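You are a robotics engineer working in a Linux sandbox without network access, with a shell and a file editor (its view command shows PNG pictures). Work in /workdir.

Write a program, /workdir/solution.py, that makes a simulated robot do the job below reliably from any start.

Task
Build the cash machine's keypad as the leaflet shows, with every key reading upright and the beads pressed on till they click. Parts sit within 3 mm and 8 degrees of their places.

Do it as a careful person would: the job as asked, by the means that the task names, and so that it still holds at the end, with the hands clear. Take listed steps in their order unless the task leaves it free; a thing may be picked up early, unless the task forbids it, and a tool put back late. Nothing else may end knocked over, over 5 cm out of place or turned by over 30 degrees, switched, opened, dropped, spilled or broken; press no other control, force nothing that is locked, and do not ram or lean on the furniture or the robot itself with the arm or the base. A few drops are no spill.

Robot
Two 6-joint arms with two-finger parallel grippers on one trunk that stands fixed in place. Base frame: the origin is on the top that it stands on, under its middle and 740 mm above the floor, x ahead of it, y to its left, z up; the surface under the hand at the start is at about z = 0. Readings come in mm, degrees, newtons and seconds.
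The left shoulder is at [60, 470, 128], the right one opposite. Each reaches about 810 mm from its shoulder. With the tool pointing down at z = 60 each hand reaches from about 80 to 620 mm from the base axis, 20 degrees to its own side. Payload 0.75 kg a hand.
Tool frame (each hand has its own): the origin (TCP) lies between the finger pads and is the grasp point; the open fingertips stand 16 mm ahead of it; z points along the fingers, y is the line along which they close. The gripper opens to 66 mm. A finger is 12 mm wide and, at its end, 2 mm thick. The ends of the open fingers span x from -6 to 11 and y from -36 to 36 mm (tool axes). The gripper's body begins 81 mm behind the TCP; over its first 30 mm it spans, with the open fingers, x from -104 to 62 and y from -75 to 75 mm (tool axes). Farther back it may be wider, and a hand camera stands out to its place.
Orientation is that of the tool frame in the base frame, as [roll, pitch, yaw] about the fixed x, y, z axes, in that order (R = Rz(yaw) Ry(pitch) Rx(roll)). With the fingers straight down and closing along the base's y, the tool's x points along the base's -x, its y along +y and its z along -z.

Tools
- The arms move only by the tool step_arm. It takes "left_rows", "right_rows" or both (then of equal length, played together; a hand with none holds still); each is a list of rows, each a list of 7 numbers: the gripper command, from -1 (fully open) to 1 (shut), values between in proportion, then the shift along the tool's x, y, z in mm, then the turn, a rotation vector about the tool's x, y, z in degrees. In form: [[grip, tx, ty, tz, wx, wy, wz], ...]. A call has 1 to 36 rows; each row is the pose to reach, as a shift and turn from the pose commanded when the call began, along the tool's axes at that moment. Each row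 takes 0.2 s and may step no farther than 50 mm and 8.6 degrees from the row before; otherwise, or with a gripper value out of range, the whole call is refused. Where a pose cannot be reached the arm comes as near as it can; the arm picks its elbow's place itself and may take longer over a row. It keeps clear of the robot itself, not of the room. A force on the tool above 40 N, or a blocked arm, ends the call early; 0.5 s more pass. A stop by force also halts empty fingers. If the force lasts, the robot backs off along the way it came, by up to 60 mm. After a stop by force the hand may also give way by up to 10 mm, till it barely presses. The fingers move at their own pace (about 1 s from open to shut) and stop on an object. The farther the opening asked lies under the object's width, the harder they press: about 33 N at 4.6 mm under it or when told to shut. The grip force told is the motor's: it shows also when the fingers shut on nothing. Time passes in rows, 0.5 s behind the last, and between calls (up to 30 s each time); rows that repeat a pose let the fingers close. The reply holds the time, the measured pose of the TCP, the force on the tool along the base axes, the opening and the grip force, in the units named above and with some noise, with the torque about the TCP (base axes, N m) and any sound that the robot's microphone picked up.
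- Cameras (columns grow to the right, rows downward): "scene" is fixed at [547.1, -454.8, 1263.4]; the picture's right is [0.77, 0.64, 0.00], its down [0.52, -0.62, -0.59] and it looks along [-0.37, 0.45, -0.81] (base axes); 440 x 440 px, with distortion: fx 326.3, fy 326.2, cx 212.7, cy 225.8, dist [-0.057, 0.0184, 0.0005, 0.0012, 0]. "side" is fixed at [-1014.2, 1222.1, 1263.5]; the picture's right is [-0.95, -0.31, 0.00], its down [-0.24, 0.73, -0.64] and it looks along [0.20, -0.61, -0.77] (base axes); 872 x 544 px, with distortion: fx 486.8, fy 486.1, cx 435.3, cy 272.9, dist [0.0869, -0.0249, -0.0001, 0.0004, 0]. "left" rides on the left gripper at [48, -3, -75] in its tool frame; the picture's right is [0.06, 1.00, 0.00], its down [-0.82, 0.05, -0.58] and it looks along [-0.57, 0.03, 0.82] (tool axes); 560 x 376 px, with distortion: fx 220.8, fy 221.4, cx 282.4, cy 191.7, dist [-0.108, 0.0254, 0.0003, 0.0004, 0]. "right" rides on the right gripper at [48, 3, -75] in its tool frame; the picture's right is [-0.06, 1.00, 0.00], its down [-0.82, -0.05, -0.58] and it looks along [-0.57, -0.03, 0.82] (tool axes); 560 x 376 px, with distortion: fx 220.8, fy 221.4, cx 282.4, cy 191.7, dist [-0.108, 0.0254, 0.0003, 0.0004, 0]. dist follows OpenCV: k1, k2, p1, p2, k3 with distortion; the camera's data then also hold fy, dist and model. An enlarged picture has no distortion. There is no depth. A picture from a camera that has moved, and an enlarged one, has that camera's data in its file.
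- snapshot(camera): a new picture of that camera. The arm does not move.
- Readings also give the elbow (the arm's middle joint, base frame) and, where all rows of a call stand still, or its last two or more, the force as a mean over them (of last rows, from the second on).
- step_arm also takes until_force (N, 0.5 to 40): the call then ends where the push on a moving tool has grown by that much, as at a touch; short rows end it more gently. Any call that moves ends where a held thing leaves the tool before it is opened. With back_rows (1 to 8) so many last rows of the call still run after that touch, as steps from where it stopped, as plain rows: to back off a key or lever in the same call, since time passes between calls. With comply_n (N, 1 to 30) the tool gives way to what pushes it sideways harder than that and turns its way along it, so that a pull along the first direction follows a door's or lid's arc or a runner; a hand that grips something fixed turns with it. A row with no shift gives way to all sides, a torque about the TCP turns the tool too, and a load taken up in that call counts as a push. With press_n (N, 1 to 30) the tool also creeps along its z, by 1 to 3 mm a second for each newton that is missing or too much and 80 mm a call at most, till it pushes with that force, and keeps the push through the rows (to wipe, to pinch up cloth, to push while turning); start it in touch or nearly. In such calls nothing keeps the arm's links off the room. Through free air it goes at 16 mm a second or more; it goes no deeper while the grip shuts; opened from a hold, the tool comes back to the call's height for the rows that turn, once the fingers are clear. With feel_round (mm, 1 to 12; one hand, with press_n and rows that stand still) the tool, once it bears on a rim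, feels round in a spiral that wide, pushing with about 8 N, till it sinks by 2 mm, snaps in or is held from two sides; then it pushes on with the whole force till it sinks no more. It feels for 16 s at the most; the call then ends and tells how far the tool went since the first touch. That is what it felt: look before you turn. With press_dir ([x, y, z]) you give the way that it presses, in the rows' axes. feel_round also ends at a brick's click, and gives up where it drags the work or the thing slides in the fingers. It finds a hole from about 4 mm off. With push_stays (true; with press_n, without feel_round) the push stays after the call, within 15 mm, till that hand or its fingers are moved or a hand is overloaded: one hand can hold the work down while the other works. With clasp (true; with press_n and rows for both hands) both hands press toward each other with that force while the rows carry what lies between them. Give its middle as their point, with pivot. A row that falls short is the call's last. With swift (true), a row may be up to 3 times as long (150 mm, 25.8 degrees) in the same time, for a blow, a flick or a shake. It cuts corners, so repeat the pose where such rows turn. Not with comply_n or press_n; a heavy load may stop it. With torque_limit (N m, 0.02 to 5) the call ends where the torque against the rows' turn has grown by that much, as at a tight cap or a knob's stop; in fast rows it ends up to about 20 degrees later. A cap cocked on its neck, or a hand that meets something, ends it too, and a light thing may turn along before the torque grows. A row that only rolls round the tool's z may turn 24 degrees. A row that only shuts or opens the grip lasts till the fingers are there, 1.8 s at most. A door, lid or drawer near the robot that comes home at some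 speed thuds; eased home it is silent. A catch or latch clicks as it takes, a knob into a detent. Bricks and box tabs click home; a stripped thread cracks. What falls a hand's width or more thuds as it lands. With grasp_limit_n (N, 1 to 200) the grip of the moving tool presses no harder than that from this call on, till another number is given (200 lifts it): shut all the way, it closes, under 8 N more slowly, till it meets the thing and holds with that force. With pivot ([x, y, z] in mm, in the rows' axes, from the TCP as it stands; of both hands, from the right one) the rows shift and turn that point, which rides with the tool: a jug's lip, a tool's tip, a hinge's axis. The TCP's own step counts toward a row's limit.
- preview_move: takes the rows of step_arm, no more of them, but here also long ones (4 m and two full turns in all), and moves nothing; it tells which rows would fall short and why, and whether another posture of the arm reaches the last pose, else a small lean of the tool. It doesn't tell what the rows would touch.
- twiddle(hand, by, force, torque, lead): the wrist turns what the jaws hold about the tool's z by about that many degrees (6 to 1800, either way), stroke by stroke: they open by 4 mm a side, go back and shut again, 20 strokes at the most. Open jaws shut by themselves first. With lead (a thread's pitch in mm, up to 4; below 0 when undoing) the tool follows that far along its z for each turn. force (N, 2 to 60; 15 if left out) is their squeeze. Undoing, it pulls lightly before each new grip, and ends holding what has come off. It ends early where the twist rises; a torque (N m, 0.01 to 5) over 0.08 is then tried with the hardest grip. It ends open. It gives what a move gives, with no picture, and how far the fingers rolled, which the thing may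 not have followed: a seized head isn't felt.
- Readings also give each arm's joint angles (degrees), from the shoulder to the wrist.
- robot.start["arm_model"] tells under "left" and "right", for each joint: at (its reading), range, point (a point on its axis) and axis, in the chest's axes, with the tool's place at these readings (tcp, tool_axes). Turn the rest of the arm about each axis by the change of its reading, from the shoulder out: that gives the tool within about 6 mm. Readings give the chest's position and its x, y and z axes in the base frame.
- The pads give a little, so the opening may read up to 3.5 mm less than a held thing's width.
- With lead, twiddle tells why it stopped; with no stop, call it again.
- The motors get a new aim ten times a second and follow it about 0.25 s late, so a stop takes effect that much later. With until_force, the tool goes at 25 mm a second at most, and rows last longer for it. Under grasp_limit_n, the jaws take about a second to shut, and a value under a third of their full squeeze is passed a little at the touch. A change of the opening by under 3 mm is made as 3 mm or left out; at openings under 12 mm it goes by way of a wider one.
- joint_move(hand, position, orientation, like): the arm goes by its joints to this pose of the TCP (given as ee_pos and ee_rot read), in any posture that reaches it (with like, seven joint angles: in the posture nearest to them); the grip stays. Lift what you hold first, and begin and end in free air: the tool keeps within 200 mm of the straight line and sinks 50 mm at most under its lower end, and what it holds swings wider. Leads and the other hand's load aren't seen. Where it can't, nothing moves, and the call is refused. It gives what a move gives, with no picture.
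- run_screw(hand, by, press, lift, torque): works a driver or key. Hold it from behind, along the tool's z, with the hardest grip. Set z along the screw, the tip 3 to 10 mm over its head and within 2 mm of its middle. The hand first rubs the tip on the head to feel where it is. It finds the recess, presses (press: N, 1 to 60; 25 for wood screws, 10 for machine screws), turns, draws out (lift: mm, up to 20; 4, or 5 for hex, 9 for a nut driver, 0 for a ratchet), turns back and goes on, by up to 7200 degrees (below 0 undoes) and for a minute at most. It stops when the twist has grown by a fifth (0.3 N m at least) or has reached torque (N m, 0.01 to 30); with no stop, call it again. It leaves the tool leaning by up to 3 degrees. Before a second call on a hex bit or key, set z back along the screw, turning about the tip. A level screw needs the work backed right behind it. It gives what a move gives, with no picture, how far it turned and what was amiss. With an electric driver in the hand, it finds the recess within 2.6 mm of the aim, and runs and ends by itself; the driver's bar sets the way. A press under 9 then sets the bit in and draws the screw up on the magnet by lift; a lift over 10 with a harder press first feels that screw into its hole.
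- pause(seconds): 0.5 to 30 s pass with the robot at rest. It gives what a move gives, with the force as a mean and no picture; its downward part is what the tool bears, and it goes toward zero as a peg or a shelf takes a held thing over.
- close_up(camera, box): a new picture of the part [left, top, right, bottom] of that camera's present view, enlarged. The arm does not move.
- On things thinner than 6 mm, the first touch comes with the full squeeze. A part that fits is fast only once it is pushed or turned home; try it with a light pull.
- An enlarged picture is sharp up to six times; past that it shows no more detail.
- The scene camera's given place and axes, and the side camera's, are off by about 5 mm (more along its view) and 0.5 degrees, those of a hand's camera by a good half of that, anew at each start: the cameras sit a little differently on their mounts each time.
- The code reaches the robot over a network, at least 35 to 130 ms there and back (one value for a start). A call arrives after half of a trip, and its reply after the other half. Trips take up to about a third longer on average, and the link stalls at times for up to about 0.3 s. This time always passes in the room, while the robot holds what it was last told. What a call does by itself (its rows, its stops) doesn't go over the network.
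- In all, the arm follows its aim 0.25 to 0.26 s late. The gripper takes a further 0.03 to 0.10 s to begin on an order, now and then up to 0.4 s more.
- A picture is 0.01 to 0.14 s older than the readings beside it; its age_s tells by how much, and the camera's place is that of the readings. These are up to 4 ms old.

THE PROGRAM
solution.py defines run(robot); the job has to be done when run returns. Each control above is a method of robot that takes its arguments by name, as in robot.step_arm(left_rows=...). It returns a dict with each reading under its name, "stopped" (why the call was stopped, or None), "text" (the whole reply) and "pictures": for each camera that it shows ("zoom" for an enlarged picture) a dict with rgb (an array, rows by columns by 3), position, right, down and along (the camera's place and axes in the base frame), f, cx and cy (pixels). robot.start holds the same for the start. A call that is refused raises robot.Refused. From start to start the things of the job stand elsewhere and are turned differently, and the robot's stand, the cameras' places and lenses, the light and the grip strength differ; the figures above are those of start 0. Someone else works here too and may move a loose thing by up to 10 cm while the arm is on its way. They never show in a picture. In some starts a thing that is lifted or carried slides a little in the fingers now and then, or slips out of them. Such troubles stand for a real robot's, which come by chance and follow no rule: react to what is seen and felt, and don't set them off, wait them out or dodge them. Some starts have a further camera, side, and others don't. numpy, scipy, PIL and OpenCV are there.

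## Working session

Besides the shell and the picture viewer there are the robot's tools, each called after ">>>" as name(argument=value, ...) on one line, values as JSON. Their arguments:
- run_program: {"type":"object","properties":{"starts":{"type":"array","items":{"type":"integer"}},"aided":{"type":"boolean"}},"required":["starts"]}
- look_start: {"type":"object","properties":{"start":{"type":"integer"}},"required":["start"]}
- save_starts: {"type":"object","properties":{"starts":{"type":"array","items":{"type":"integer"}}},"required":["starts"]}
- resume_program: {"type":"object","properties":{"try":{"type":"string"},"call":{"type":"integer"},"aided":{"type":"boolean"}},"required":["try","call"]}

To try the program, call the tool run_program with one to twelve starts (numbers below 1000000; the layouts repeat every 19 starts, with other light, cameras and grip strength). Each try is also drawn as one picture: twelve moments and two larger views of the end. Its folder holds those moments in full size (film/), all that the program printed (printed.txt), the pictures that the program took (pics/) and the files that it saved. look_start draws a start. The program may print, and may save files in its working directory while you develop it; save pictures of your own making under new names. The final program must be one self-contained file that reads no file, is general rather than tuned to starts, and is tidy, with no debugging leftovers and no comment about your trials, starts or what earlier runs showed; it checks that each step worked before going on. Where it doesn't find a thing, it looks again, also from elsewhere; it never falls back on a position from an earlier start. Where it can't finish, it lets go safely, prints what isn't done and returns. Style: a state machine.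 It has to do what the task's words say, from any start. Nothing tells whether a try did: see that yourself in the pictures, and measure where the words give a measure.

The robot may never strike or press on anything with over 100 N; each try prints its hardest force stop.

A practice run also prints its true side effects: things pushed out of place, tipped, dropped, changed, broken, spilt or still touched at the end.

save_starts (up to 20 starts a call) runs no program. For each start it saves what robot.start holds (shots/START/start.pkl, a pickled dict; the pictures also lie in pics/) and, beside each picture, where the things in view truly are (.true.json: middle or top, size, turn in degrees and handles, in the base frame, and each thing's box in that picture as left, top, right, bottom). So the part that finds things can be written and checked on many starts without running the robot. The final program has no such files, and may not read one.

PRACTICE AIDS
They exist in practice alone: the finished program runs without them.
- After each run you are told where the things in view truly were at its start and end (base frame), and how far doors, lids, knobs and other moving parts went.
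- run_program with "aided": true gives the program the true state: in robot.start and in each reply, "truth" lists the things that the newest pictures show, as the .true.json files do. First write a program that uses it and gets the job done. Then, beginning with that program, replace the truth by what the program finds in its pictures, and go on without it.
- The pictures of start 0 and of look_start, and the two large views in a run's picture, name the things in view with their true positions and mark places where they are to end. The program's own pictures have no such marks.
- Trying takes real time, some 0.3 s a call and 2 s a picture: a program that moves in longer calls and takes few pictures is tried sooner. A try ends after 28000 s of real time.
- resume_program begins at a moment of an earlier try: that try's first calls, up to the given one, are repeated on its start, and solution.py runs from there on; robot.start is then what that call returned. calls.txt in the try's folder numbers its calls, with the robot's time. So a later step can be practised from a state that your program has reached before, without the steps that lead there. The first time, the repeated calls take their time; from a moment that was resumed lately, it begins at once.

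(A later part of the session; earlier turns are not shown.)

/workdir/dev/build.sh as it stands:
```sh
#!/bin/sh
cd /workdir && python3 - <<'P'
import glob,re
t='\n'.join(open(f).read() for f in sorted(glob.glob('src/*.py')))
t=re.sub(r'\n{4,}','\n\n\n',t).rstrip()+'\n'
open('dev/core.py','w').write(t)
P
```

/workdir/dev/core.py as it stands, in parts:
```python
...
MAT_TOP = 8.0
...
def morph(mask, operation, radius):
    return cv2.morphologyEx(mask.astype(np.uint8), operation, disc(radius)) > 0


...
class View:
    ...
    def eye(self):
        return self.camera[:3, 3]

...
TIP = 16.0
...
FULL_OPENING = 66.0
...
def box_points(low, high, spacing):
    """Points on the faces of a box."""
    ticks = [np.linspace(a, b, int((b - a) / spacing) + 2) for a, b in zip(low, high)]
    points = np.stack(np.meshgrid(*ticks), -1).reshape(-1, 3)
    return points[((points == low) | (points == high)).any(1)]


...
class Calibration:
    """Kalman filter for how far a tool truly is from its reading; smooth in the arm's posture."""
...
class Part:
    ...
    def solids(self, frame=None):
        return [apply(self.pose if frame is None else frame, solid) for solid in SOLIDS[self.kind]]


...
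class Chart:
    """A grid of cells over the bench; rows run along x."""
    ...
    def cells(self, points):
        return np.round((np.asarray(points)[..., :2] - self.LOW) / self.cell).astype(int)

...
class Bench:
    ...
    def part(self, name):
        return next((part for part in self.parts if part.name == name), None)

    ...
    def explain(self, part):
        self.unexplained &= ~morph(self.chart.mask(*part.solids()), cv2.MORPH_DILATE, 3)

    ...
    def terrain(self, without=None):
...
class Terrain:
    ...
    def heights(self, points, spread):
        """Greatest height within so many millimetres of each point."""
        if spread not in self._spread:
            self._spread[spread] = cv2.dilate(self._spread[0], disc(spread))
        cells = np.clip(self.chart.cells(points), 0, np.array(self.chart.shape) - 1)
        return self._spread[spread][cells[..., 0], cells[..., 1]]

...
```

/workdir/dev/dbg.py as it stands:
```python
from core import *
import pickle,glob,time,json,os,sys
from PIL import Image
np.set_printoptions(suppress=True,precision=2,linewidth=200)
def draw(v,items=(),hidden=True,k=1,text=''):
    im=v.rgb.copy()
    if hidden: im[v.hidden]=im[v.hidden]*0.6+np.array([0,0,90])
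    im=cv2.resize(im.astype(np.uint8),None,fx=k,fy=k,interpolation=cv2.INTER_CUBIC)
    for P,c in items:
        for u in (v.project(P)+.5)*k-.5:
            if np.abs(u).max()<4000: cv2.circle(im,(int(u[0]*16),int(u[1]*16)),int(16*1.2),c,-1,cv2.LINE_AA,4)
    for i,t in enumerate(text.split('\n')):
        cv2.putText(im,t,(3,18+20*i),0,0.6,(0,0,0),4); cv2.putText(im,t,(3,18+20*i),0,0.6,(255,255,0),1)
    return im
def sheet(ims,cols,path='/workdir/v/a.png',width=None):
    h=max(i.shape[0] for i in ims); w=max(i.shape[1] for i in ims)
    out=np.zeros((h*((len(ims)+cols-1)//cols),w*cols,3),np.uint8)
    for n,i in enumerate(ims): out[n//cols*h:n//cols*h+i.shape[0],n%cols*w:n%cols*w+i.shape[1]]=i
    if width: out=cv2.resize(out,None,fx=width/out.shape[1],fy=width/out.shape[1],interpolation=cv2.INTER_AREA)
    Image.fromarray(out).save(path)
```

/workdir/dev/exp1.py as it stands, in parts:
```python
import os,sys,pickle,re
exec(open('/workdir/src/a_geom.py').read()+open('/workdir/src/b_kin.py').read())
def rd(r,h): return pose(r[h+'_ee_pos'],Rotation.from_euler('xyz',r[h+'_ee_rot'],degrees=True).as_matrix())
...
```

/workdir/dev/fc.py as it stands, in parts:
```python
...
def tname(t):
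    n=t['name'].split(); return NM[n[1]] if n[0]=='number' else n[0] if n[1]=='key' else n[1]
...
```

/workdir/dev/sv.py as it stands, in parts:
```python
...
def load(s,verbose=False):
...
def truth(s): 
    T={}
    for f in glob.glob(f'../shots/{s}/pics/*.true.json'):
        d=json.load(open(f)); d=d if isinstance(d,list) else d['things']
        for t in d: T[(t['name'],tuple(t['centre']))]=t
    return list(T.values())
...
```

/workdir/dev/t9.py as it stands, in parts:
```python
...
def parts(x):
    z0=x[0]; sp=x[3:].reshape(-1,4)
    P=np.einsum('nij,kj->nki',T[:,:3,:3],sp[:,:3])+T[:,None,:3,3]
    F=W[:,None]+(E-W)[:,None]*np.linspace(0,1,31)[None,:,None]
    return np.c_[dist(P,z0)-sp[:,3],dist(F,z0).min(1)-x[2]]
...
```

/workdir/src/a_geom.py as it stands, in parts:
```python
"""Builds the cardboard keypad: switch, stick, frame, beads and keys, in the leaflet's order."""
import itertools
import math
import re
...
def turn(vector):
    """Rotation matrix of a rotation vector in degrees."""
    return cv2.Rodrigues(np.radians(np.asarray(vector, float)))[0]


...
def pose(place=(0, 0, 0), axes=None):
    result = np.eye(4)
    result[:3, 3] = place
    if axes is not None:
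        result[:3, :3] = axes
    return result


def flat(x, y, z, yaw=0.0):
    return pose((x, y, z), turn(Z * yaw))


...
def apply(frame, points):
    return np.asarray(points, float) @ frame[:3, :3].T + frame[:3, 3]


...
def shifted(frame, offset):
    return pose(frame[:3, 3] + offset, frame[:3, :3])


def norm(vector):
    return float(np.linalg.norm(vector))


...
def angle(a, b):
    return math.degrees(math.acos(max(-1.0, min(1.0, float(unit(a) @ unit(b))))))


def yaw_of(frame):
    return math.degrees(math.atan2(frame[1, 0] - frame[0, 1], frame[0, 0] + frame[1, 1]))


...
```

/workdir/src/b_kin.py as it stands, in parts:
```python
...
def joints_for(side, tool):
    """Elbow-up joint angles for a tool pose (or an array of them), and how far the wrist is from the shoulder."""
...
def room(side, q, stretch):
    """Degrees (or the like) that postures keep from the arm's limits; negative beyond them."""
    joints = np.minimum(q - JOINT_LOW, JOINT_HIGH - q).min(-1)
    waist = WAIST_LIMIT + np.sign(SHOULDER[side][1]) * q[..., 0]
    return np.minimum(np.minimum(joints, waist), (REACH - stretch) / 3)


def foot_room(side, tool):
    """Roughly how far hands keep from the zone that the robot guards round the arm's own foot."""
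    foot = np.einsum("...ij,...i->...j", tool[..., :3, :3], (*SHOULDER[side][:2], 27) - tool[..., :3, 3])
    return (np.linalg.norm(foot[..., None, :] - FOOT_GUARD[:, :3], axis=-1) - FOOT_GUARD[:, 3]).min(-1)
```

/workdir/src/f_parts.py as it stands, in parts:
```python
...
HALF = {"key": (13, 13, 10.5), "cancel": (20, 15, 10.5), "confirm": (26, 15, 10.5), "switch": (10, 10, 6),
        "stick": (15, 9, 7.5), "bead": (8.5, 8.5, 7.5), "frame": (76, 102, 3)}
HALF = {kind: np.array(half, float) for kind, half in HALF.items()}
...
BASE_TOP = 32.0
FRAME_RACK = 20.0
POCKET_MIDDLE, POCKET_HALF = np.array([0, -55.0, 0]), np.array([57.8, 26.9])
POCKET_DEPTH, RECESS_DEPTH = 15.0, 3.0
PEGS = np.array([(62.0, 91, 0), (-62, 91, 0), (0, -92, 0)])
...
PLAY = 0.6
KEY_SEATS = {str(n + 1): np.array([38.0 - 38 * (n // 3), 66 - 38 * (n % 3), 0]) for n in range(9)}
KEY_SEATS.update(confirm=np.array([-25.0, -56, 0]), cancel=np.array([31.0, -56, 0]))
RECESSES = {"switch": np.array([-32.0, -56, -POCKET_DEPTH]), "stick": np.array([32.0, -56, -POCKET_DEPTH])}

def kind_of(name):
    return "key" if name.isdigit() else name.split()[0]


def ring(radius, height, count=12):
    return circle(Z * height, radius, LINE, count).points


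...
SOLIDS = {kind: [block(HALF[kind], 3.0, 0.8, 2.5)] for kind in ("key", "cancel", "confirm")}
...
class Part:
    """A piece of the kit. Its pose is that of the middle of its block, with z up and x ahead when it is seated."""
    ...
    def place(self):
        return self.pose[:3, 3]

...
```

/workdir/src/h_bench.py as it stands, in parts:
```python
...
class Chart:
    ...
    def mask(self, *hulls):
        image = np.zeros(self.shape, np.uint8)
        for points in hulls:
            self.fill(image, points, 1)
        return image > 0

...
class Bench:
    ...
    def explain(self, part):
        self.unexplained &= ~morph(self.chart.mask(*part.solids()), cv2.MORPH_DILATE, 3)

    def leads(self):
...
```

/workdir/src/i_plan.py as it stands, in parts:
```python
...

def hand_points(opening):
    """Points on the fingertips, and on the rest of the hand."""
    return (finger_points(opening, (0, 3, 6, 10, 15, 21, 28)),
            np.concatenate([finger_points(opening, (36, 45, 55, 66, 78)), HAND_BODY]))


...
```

```bash
cd /workdir; cat > src/k_grasp.py <<'P'

# ---------------------------------------------------------------- planning grasps

STANDOFF = 40.0
STEEPEST_PUT = 40


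@dataclass(eq=False)
class Grasp:
    """The tool's pose in a part's frame, the width between the fingers, and the lean from the part's axis."""
    tool: np.ndarray
    width: float
    lean: float
    cost: float


@dataclass(eq=False)
class Stance:
    """A way for an arm to take or leave a part that has the pose frame; gap is the fingers' room on each side."""
    arm: Arm
    grasp: Grasp
    frame: np.ndarray
    gap: float
    cost: float

    @property
    def tool(self):
        return self.frame @ self.grasp.tool

    @property
    def opening(self):
        return min(self.grasp.width + 2 * self.gap, FULL_OPENING)


@dataclass
class Move:
    """One carry of a part: to its seat, or to a free spot from which it can go on."""
    pick: Stance
    put: Stance
    cost: float
    final: bool


@functools.cache
def grasps_of(kind):
    """Ways to hold a kind of part that leave its top in view."""
    half = HALF[kind]
    leans = (0, 10, 20, 30, 40, 50, 60, 90, 130)
    if kind == "frame":
        web = 2 * (38 - HALF["key"][0] - PLAY)
        sites = [((0, y, -1.5), axis, web, (0, 8, 16), cost) for y, axis, cost in ((-10, X, 0), (28, X, 4), (28, Y, 4))]
    elif kind == "bead":
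        sites = [(-2.5 * Z, turn(Z * yaw) @ X, 17, leans[:8], 0) for yaw in range(0, 180, 30)]
    elif kind == "stick":
        sites = [(-Z, Y, 18, leans[:5], 0)] + [((0, y, -4.5), X, 30, (62,), 10) for y in (-3, 3)]
    else:
        sites = [(0.5 * Z, axis, 2 * half @ axis, leans, 0.3 * (half @ axis - half[1])) for axis in (X, Y)]
    grasps = []
    for tip, axis, width, leans, cost in sites:
        for closing, lean in itertools.product((axis, -axis), sorted({*leans, *np.negative(leans)})):
            along = turn(closing * lean) @ -Z
            if kind == "stick" and tip[1] * along[1] > 0:
                continue
            for back in (0,) if kind == "stick" else (0, 1) if kind == "frame" else (0, 2.5):
                tool = pose(tip - (TIP + back) * along, np.c_[np.cross(closing, along), closing, along])
                grasps.append(Grasp(tool, width, lean, cost + 2 * back))
    return grasps


def symmetries(kind):
    """Turns of a part after which it looks and fits the same."""
    yaws = range(0, 360, {"bead": 30, "switch": 90}.get(kind, 360))
    return [pose(axes=turn(X * flip) @ turn(Z * yaw)) for flip in ((0, 180) if kind == "bead" else (0,)) for yaw in yaws]


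def strain(arm, tools):
    """How awkward tool poses are for an arm; endless where they are out of the question."""
    spare, guard = room(arm.side, *joints_for(arm.side, tools)), foot_room(arm.side, tools)
    lean = np.degrees(np.arccos(np.clip(-tools[..., 2, 2], -1, 1)))
    cost = 0.2 * lean + 0.004 * lean ** 2 + (10 - spare).clip(0) + 0.2 * (30 - guard).clip(0)
    return np.where((spare > -4) & (guard > -25) & (lean < 52), cost, np.inf)


class Planner:
    """Finds the moves that bring a part to its seat, given what stands on the bench."""

    def __init__(self, arms, bench, part):
        self.arms, self.bench, self.part = arms, bench, part
        self.terrain = bench.terrain(without=part)
        self.checked = {}

    def stance(self, arm, grasp, frame):
        """The stance with the most room for the fingers, or None if the hand does not fit or reach there."""
        tool = frame @ grasp.tool
        key = (arm.side, grasp.width, *np.round(tool[:3], 2).ravel())
        if key not in self.checked:
            self.checked[key] = self._finger_room(arm, tool, grasp.width)
        if self.checked[key] is None:
            return None
        gap, cost = self.checked[key]
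        return Stance(arm, grasp, frame, gap, cost + float(strain(arm, tool)))

    def _finger_room(self, arm, tool, width):
        way = [tool @ pose(-Z * back) for back in (0, 6, 13, 22, STANDOFF)]
        body = np.concatenate([apply(frame, hand_points(width + 10)[1]) for frame in way[::4]])
        tight = next((cost for spread, cost in ((14, 0), (7, 8)) if self.terrain.clearance(body, spread) > spread / 2), None)
        if tight is None:
            return None
        for gap, spread, cost in ((7, 5, 0), (5, 3, 2), (4, 2, 5), (3, 1, 10)):
            tips = np.concatenate([apply(frame, hand_points(min(width + 2 * gap, FULL_OPENING))[0]) for frame in way]
                                  + [apply(tool, hand_points(width)[0])])
            clearance = self.terrain.clearance(tips, spread)
            if clearance > 0.9:
                spare = min(arm.room(frame) for frame in (tool, way[-1], shifted(tool, STANDOFF * Z)))
                if spare > 1.5 and arm.clears_foot(way[::-1]):
                    return gap, tight + cost + 2 * max(3 - clearance, 0) + max(6 - spare, 0)
                return None
        return None

    def stances(self, frames, steepest=180):
        """All stances at a part in one of these poses."""
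        grasps = [grasp for grasp in grasps_of(self.part.kind) if abs(grasp.lean) <= steepest]
        tools = np.array([grasp.tool for grasp in grasps])
        found = [self.stance(arm, grasps[index], frame) for arm in self.arms for frame in frames
                 for index in np.flatnonzero(strain(arm, frame @ tools) < np.inf)]
        return [stance for stance in found if stance]

    def move(self, seat):
        """The best next move of the part toward a seat (None: only stand it upright), or None."""
        picks = self.stances([self.part.pose @ symmetry for symmetry in symmetries(self.part.kind)])
        puts = [] if seat is None else self.stances([shifted(seat, Z)], steepest=30)
        for put in puts:
            put.cost += 0.02 * put.grasp.lean ** 2 + 2 * put.grasp.cost
        by_grasp = {(put.arm, put.grasp): put for put in puts}
        moves = [Move(pick, put, pick.cost + put.cost, True) for pick in picks
                 if (put := by_grasp.get((pick.arm, pick.grasp)))]
        best = min(moves, key=lambda move: move.cost, default=None)
        if not picks or self.part.kind == "frame" or (best and best.cost < 35 + min(put.cost for put in puts)):
            return best
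        anyhow = [Stance(arm, grasp, None, 0, grasp.cost) for arm in self.arms for grasp in grasps_of(self.part.kind)]
        onward = puts or [stance for stance in anyhow if stance.grasp.lean == 0]
        upright = [pick for pick in picks if abs(pick.grasp.lean) <= 62]
        staged = self._staged(upright, onward, [np.eye(3)])
        if best or staged:
            return min(filter(None, (best, staged)), key=lambda move: move.cost)
        lying = [turn(way * 90) for way in (X, -X, Y, -Y)][:2 if self.part.kind == "stick" else 4]
        return self._staged(picks, [stance for stance in anyhow if 50 <= abs(stance.grasp.lean) <= 62], lying)

    def _free_spots(self, attitudes):
        """Poses on open mat in which the part could be left."""
        (near, right), (far, left) = self.bench.mat
        spots = [(x, y, 0) for x in np.arange(near + 20, far - 19, 20.0) for y in np.arange(right + 20, left - 19, 20.0)]
        spots = np.array(spots)[self.terrain.heights(np.array(spots), 24) <= MAT_TOP]
        points, frames = load_points(self.part.kind), []
        for attitude, yaw in itertools.product(attitudes, range(0, 360, 30 if len(attitudes) == 1 else 90)):
            axes = turn(Z * yaw) @ attitude
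            turned = points @ axes.T
            free = self.terrain.heights(spots[:, None] + turned, 8).max(1) <= MAT_TOP
            frames += [pose(spot + Z * (MAT_TOP - turned[:, 2].min()), axes) for spot in spots[free]]
        return np.array(frames).reshape(-1, 4, 4)

    def _tipped(self, grasp, attitude):
        """Change of a part's pose in which it is put down tipped, to fall level, where the hand would lean too far."""
        excess = abs(grasp.lean) - STEEPEST_PUT
        if excess <= 0 or attitude[2, 2] < 1:
            return np.eye(4)
        axes = turn(grasp.tool[:3, 1] * -math.copysign(excess, grasp.lean))
        points = SOLIDS[self.part.kind][0]
        return pose(Z * (points[:, 2].min() - (points @ axes[2]).min()), axes)

    def _staged(self, picks, onward, attitudes):
        """The best move to a free spot at which one of the onward stances can take the part up."""
        frames = self._free_spots(attitudes)
        picks, onward = cheapest(picks, 40), cheapest(onward, 40)
        if not (picks and onward and len(frames)):
            return None
        tips = [self._tipped(pick.grasp, attitudes[0]) for pick in picks]
        first = np.array([pick.cost + pick.grasp.cost + strain(pick.arm, frames @ (tip @ pick.grasp.tool))
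                          for pick, tip in zip(picks, tips)])
        second = np.array([stance.cost + strain(stance.arm, frames @ stance.grasp.tool) for stance in onward])
        extra = 25 + 0.02 * np.linalg.norm(frames[:, :3, 3] - self.part.place, axis=1)
        extra += 8 * (self.terrain.heights(frames[:, :3, 3], 40) > MAT_TOP)
        total, best = first.min(0) + second.min(0) + extra, None
        for index in np.argsort(total)[:400]:
            if total[index] == np.inf or (best and total[index] > best.cost - 3):
                break
            frame = frames[index]
            puts = [(picks[k].cost + picks[k].grasp.cost + put.cost, picks[k], put) for k in np.argsort(first[:, index])[:3]
                    if first[k, index] < np.inf and (put := self.stance(picks[k].arm, picks[k].grasp, frame @ tips[k]))]
            takes = [onward[k].cost + take.cost for k in np.argsort(second[:, index])[:3]
                     if puts and second[k, index] < np.inf and (take := self.stance(onward[k].arm, onward[k].grasp, frame))]
            if takes:
                cost, pick, put = min(puts, key=lambda option: option[0])
                if best is None or cost + min(takes) + extra[index] < best.cost:
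                    best = Move(pick, put, cost + min(takes) + extra[index], False)
        return best


def cheapest(stances, count):
    """So many of the cheapest stances that differ in arm or grasp, taken in turn from each arm and lean."""
    groups = {}
    for stance in sorted(stances, key=lambda stance: stance.cost + stance.grasp.cost):
        groups.setdefault((stance.arm, stance.grasp.lean), {}).setdefault(stance.grasp, stance)
    turns = itertools.zip_longest(*(group.values() for group in groups.values()))
    return [stance for row in turns for stance in row if stance][:count]


@functools.cache
def load_points(kind):
    """Points all over a part."""
    return np.concatenate([box_points(solid.min(0), solid.max(0), 12) for solid in SOLIDS[kind]])
P
python3 - <<'P'
s=open('src/a_geom.py').read()
s=s.replace("import itertools\n","import enum\nimport functools\nimport itertools\n")
open('src/a_geom.py','w').write(s)
s=open('src/i_plan.py').read()
s=s.replace("def hand_points(opening):","@functools.lru_cache(maxsize=256)\ndef hand_points(opening):")
open('src/i_plan.py','w').write(s)
s=open('src/f_parts.py').read()
s=s.replace('''

def kind_of(name):''','''ORDER = ["switch", "stick", "frame", "bead 1", "bead 2", "bead 3", *KEY_SEATS]


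def kind_of(name):''')
s=s.replace('''def ring(radius''','''def seat_of(name):
    """Pose of a seated part in the base's frame."""
    kind = kind_of(name)
    if kind == "bead":
        floor = PEGS[int(name[-1]) - 1] + Z * FRAME_THICKNESS
    elif name in RECESSES:
        floor = RECESSES[name] - Z * RECESS_DEPTH
    else:
        floor = KEY_SEATS.get(name, 0 * Z)
    return pose(floor + Z * HALF[kind][2])


def ring(radius''')
s=s.replace("FRAME_RACK = 20.0","FRAME_RACK, FRAME_THICKNESS = 20.0, 6.0")
open('src/f_parts.py','w').write(s)
P
sh dev/build.sh; cd dev; cat > pl.py <<'P'
from dbg import *
import sv
from fc import tname
class PA(Arm):
    def __init__(s,side): s.side=side; s.sign=1 if side=='left' else -1; s.calibration=Calibration(side)
    def clears_foot(s,tools): return foot_room(s.side,np.array(tools)).min()>0
def world(s):
    p=f'/tmp/B{s}.pkl'
    if not os.path.exists(p): pickle.dump(sv.load(s)[0],open(p,'wb'))
    B=pickle.load(open(p,'rb')); T=sv.truth(s); F=B.part('frame')
    off=np.r_[F.place[:2]-[t for t in T if 'frame' in t['name']][0]['centre'][:2],0]
    F.pose=flat(*F.place[:2],23,yaw_of(F.pose))
    for t in T:
        n=tname(t)
        if n=='frame': continue
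        k=kind_of(n); c=np.array(t['centre'])+off; R=turn(Z*(t['yaw']+90))
        if t['tilt']>60: R=R@turn(X*90)
        elif t['tilt']>3:
            d=np.array([c[0]-B.mat[0,0],B.mat[1,0]-c[0],c[1]-B.mat[0,1],B.mat[1,1]-c[1]]); out=[-X,X,-Y,Y][np.abs(d).argmin()]
            R=turn(np.cross(Z,out)*t['tilt'])@R
        P=pose(c,R)
        if k=='stick': P=P@pose((33.5,0,-1))
        if k=='switch': P=P@pose((0,0,-1.5))
        B.parts.append(Part(k,P,n)); B.explain(B.parts[-1])
    return B
if __name__=='__main__':
  arms=[PA('left'),PA('right')]
  for s in map(int,sys.argv[1:]):
    B=world(s); out=[]; t0=time.time()
    for name in ORDER:
        k=kind_of(name); c=[p for p in B.parts if not p.seated and (p.name==name or k=='bead'==p.kind)]
        if not c: continue
        p=c[0]; seat=B.base@seat_of(name); txt=name+':'
        for it in range(4):
            m=Planner(arms,B,p).move(seat)
            if m is None: txt+='NONE'+str(p.place.round()); break
            txt+='%s%d/%d(%d)%s'%(m.pick.arm.side[0],angle(m.pick.tool[:3,2],-Z),angle(m.put.tool[:3,2],-Z),m.cost,'' if m.final else '>%d,%d '%tuple(m.put.frame[:2,3]))
            if m.final: break
            p.pose=m.put.frame if m.put.frame[2,2]<.5 else flat(*m.put.frame[:2,3],8+HALF[k][2],yaw_of(m.put.frame))
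        p.pose=seat; p.seated=True; out.append(txt)
    print(s,B.base[:2,3].round(),round(time.time()-t0),' | '.join(out),flush=True)
P
python3 pl.py 0 3 5 10 2>&1 | tail -20
```

```text
0 [284.  42.] 10 switch:l0/0(5) | stick:l12/30(42)>429,271 l0/0(2) | frame:r0/0(1) | bead 1:l0/0(2) | bead 2:l10/10(8) | 1:l10/10(12) | 2:l30/30(43) | 3:l10/10(10) | 4:l18/30(40) | 5:r0/0(43)>209,-188 r10/10(17) | 6:l30/40(60)>189,211 l0/0(9) | 7:r30/30(66)>429,91 l0/0(2) | 8:l0/0(9) | 9:l0/0(10) | confirm:r0/0(8) | cancel:l0/0(17)
3 [ 337. -112.] 10 switch:r20/20(21) | stick:l0/0(36)>322,58 r10/10(8) | frame:r0/0(1) | bead 1:NONE[ 520. -116.    8.] | bead 2:r0/0(2) | 1:l30/40(60)>302,58 r10/10(6) | 2:r0/0(5) | 3:r0/0(10) | 4:l10/10(17) | 5:r0/0(9) | 6:l0/0(43)>302,58 r10/10(16) | 7:r10/10(8) | 8:l0/0(44)>322,58 r10/10(16) | 9:l0/0(42)>322,58 r10/10(16) | confirm:NONE[ 239. -435.   19.] | cancel:r5/20(36)
5 [283. -59.] 10 switch:r0/0(8) | stick:NONE[480. 150.  15.] | frame:r0/0(1) | bead 1:r10/10(8) | bead 2:r10/10(15) | 1:l0/0(0) | 2:r30/30(55)>247,-228 r0/0(0) | 3:l10/10(14) | 4:l20/40(46)>207,171 l0/0(0) | 5:r4/20(26) | 6:l16/40(62)>247,311 l10/10(17) | 7:r0/0(3) | 8:l23/40(67)>207,171 l0/0(14) | 9:l10/10(22) | confirm:NONE[ 191. -394.   19.] | cancel:l0/0(45)>227,111 r10/10(20)
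10 [333.  41.] 10 switch:NONE[517. 103.  10.] | stick:l10/10(16) | frame:r8/8(7) | bead 1:l30/30(47) | bead 2:r0/0(75)>238,-110 l10/10(18) | 1:l0/0(0) | 2:r20/20(21) | 3:l0/0(0) | 4:l0/0(9) | 5:r3/20(60)>238,-110 l10/10(27) | 6:l0/0(9) | 7:l20/20(30) | 8:l0/0(9) | 9:NONE[523.  29.  13.] | confirm:r0/0(4) | cancel:l10/10(9)
```

```bash
cd /workdir/dev; cat > t9.py <<'P'
from pl import *
arms=[PA('left'),PA('right')]; ims=[]
for s,name in((3,'bead'),(3,'confirm'),(5,'stick'),(5,'confirm'),(10,'switch'),(10,'9')):
    B=world(s); p=max([p for p in B.parts if p.name==name],key=lambda p:(angle(p.pose[:3,2],Z))); P=Planner(arms,B,p)
    h=P.terrain._spread[0]; r,c=Chart(1.).cells(p.place); im=cv2.applyColorMap(np.clip(h[r-110:r+110,c-110:c+110]*3,0,255).astype(np.uint8),cv2.COLORMAP_JET)[...,::-1].copy()
    for so in p.solids(): cv2.polylines(im,[cv2.convexHull((Chart(1.).cells(so)-(r-110,c-110))[:,::-1].astype(np.int32))],1,(255,255,255))
    ims.append(cv2.resize(im[::-1,::-1],None,fx=2,fy=2,interpolation=0))
    S=P.stances([p.pose@x for x in symmetries(p.kind)]); print(s,name,len(S),sorted({(x.arm.side[0],int(x.grasp.lean),round(angle(x.tool[:3,2],-Z))) for x in S}))
sheet(ims,3)
P
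python3 t9.py
```

```text
3 bead 0 []
3 confirm 0 []
5 stick 0 []
5 confirm 0 []
10 switch 0 []
10 9 0 []
```

View /workdir/v/a.png

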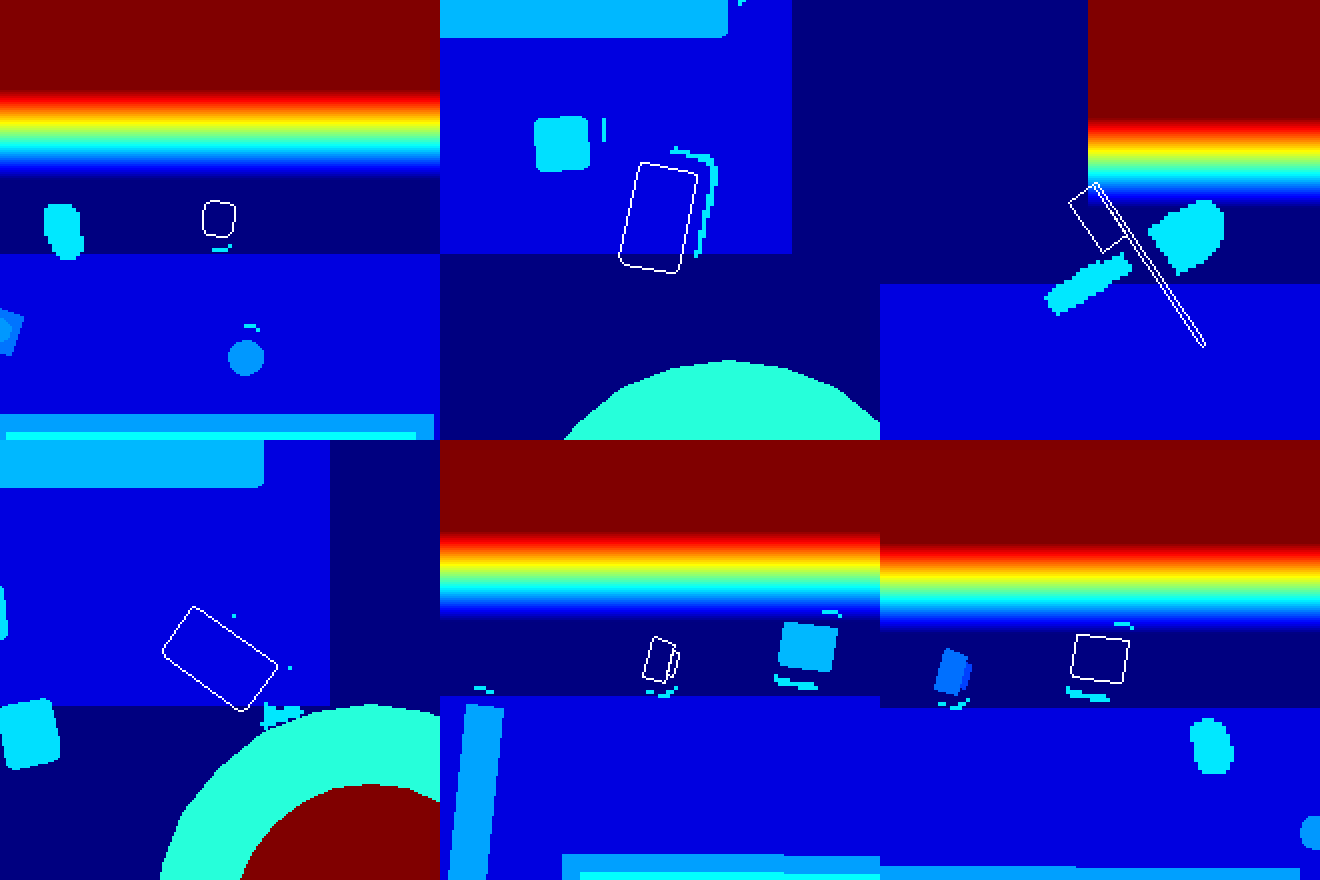

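```bash
cd /workdir; python3 - <<'P'
s=open('src/h_bench.py').read()
s=s.replace('''        self.unexplained &= ~morph(self.chart.mask(*part.solids()), cv2.MORPH_DILATE, 3)
''','''        covered = self.chart.mask(*part.solids())
        self.unexplained &= ~morph(covered, cv2.MORPH_DILATE, 4)
        self.unexplained &= morph(self.unexplained, cv2.MORPH_OPEN, 2) | ~morph(covered, cv2.MORPH_DILATE, 10)
''')
open('src/h_bench.py','w').write(s)
s=open('src/k_grasp.py').read()
a=s.index('@functools.cache\ndef grasps_of'); b=s.index('def symmetries')
s=s[:a]+'''def grasps_at(tip, axis, width, leans, cost, backs=(0, 2.5), down=-Z):
    """Grasps with the fingertips at a point of a part, closing along an axis, leaning about it from the way down."""
    grasps = []
    for closing, lean, back in itertools.product((axis, -axis), sorted({*leans, *np.negative(leans)}), backs):
        along = turn(closing * lean) @ down
        tool = pose(tip - (TIP + back) * along, np.c_[np.cross(closing, along), closing, along])
        grasps.append(Grasp(tool, width, math.copysign(round(angle(along, -Z)), lean), cost + 2 * back))
    return grasps


@functools.cache
def grasps_of(kind):
    """Ways to hold a kind of part: by its sides or, where it lies, by its top and bottom."""
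    half, leans = HALF[kind], (0, 10, 20, 30, 40, 50, 60, 90, 130)
    if kind == "frame":
        webs = 2 * (KEY_PITCH - HALF["key"][0] - PLAY)
        return [grasp for seat, axis, cost in (("8", X, 4), ("5", Y, 4), ("6", X, 0))
                for grasp in grasps_at((0, KEY_SEATS[seat][1], -1.5), axis, webs, (0, 8, 16), cost, (0, 1))]
    if kind == "stick":
        grasps = grasps_at(-Z, Y, 18, leans[:5], 0)
        grasps += [grasp for y in (-3, 3) for grasp in grasps_at((0, y, -4.5), X, 30, (62,), 10, (0,)) if y * grasp.tool[1, 2] < 0]
    elif kind == "bead":
        grasps = [grasp for yaw in range(0, 180, 30) for grasp in grasps_at(-2.5 * Z, turn(Z * yaw) @ X, 17, leans[:8], 0)]
    else:
        grasps = [grasp for axis in (X, Y) for grasp in grasps_at(0.5 * Z, axis, 2 * half @ axis, leans, 0.3 * (half @ axis - half[1]))]
    heights = np.concatenate(SOLIDS[kind])[:, 2]
    for down in (Y, -Y) if kind == "stick" else (X, -X, Y, -Y):
        grasps += grasps_at(Z * (heights.max() + heights.min()) / 2, Z, np.ptp(heights), (0, 15, 30), 15, (0,), down)
    return grasps


'''+s[b:]
s=s.replace('(("8", X, 4), ("5", Y, 4), ("6", X, 0))','(("5", X, 4), ("5", Y, 4), ("6", X, 0))')
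open('src/k_grasp.py','w').write(s)
s=open('src/f_parts.py').read()
s=s.replace("KEY_SEATS = {str(n + 1): np.array([38.0 - 38 * (n // 3), 66 - 38 * (n % 3), 0]) for n in range(9)}","KEY_PITCH = 38.0\nKEY_SEATS = {str(n + 1): np.array([KEY_PITCH * (1 - n // 3), 66 - KEY_PITCH * (n % 3), 0]) for n in range(9)}")
open('src/f_parts.py','w').write(s)
s=open('dev/pl.py').read()
s=s.replace("        P=pose(c,R)\n","        if k=='stick' and t['tilt']>60: R=turn(Z*-56)@turn(X*90)\n        if k=='bead' and t['tilt']>60: R=turn(Z*(t['yaw']+90))@turn(Y*90)\n        P=pose(c,R)\n")
s=s.replace("    return B\n","    B.unexplained&=False\n    return B\n")
s=s.replace("if m is None: txt","if m and it==0 and m.final and m.cost<30: txt=''; break\n            if m is None: txt").replace("out.append(txt)","out+=[txt] if txt else []")
open('dev/pl.py','w').write(s)
P
sh dev/build.sh; cd dev; (python3 pl.py 0 1 2 3 5 6 > /tmp/a.txt 2>&1 &  python3 pl.py 8 10 13 14 16 18 > /tmp/b.txt 2>&1; wait); cat /tmp/a.txt /tmp/b.txt
```

```text
0 [284.  42.] 13 stick:l12/30(42)>429,271 l0/0(2) | 2:l30/30(43) | 6:l30/40(60)>189,211 l0/0(9) | 7:r30/30(66)>429,91 l0/0(2)
1 [ 336. -115.] 15 switch:l0/0(40)>241,75 r0/0(13) | stick:l10/10(58)>241,75 r10/10(12) | bead 1:r30/40(68)>481,-204 r0/0(6) | 6:l0/0(44)>261,55 r0/0(13) | 9:l0/0(49)>261,55 r0/0(13) | cancel:l0/0(37)>321,55 r10/10(8)
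2 [283. -58.] 22 stick:l20/20(44)>428,-47 r0/0(2) | bead 1:r10/10(31) | 2:r30/30(52)>208,-227 r0/0(0) | 4:NONE[279. 357.  13.] | 5:r0/0(38)>188,-307 r30/40(58)>188,-307 r0/0(9) | 6:l0/0(43)>188,232 l30/40(66)>188,232 l10/10(17) | 7:r0/0(43)>188,-227 r30/40(52)>188,-227 r0/0(3) | 8:l20/20(52)>368,292 l0/0(14) | 9:l8/30(51)>428,-47 r0/0(10) | cancel:l0/0(50)>228,112 r10/10(20)
3 [ 337. -112.] 13 stick:l0/0(37)>282,58 r10/10(8) | bead 1:r30/40(59)>482,-181 r10/10(8) | 1:l30/40(60)>482,-61 r10/10(6) | 6:l0/0(42)>262,58 r0/0(14)
5 [283. -59.] 17 stick:l28/40(122)>327,151 l20/20(46)>427,-48 r0/0(2) | 2:r30/30(55)>247,-228 r0/0(0) | 4:l20/40(46)>207,171 l0/0(0) | 6:l9/30(62)>427,-68 r0/0(9) | 8:l23/40(67)>207,171 l0/0(14) | cancel:l0/0(45)>227,111 r10/10(20)
6 [287.  -9.] 16 stick:l20/20(48) | 2:r5/30(38)>192,-218 r0/0(2) | 3:l25/40(55)>232,361 l0/0(2) | 4:l10/30(41)>212,161 l0/0(0) | 6:l15/20(46)>192,221 l0/0(9) | 7:r20/20(49)>192,-198 r0/0(7) | cancel:l20/20(30)
8 [ 333. -112.] 15 switch:r36/40(66)>478,-141 r0/0(2) | stick:r20/20(44) | 3:l0/0(36)>258,58 r0/0(5) | 6:l30/40(65)>258,58 r0/0(14) | 9:r40/40(74)>458,58 l30/40(67)>258,58 r0/0(14) | cancel:l0/0(37)>318,58 r10/10(8)
10 [333.  41.] 14 switch:l15/15(58)>478,109 l30/40(51)>478,109 l0/0(2) | bead 1:l30/30(47) | bead 2:r20/20(43) | 5:r3/20(60)>238,-110 l10/10(27) | 7:l20/20(30) | 9:l40/40(75)>458,189 l30/40(59)>458,189 l0/0(9)
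13 [ 333. -109.] 16 stick:l0/0(37)>257,60 r0/0(8) | bead 1:r30/40(60)>477,-199 r0/0(8) | 1:l17/30(45) | 3:l0/0(33)>257,60 r0/0(6) | 4:l15/10(43)>257,60 r0/0(6) | 5:NONE[ 201. -471.   11.] | 6:l0/0(45)>257,60 r0/0(15) | 9:r20/20(39) | cancel:l0/0(36)>317,60 r10/10(8)
14 [ 337. -109.] 16 switch:r20/20(39) | stick:l0/0(40)>282,41 r0/0(3) | bead 1:r30/40(64)>482,-218 r10/10(8) | 3:l0/0(34)>322,61 r10/10(6) | 6:l30/40(71)>262,61 r0/0(15) | 8:l8/20(51)>262,61 r0/0(15) | cancel:l11/10(44)>322,61 r10/10(8)
16 [ 284. -107.] 13 stick:l10/10(42)>249,63 r0/0(8) | 3:l0/0(36)>249,63 r0/0(7) | 6:l20/20(33) | 9:r20/20(31) | cancel:l15/0(42)>309,63 r10/10(8)
18 [335.  -8.] 13 switch:r26/40(64)>279,-178 r0/0(2) | stick:l30/30(63)>259,-178 r0/0(2) | 7:l20/20(31) | 9:l30/30(71)>459,121 l30/40(58)>459,121 l0/0(9) | cancel:l30/30(46)
```

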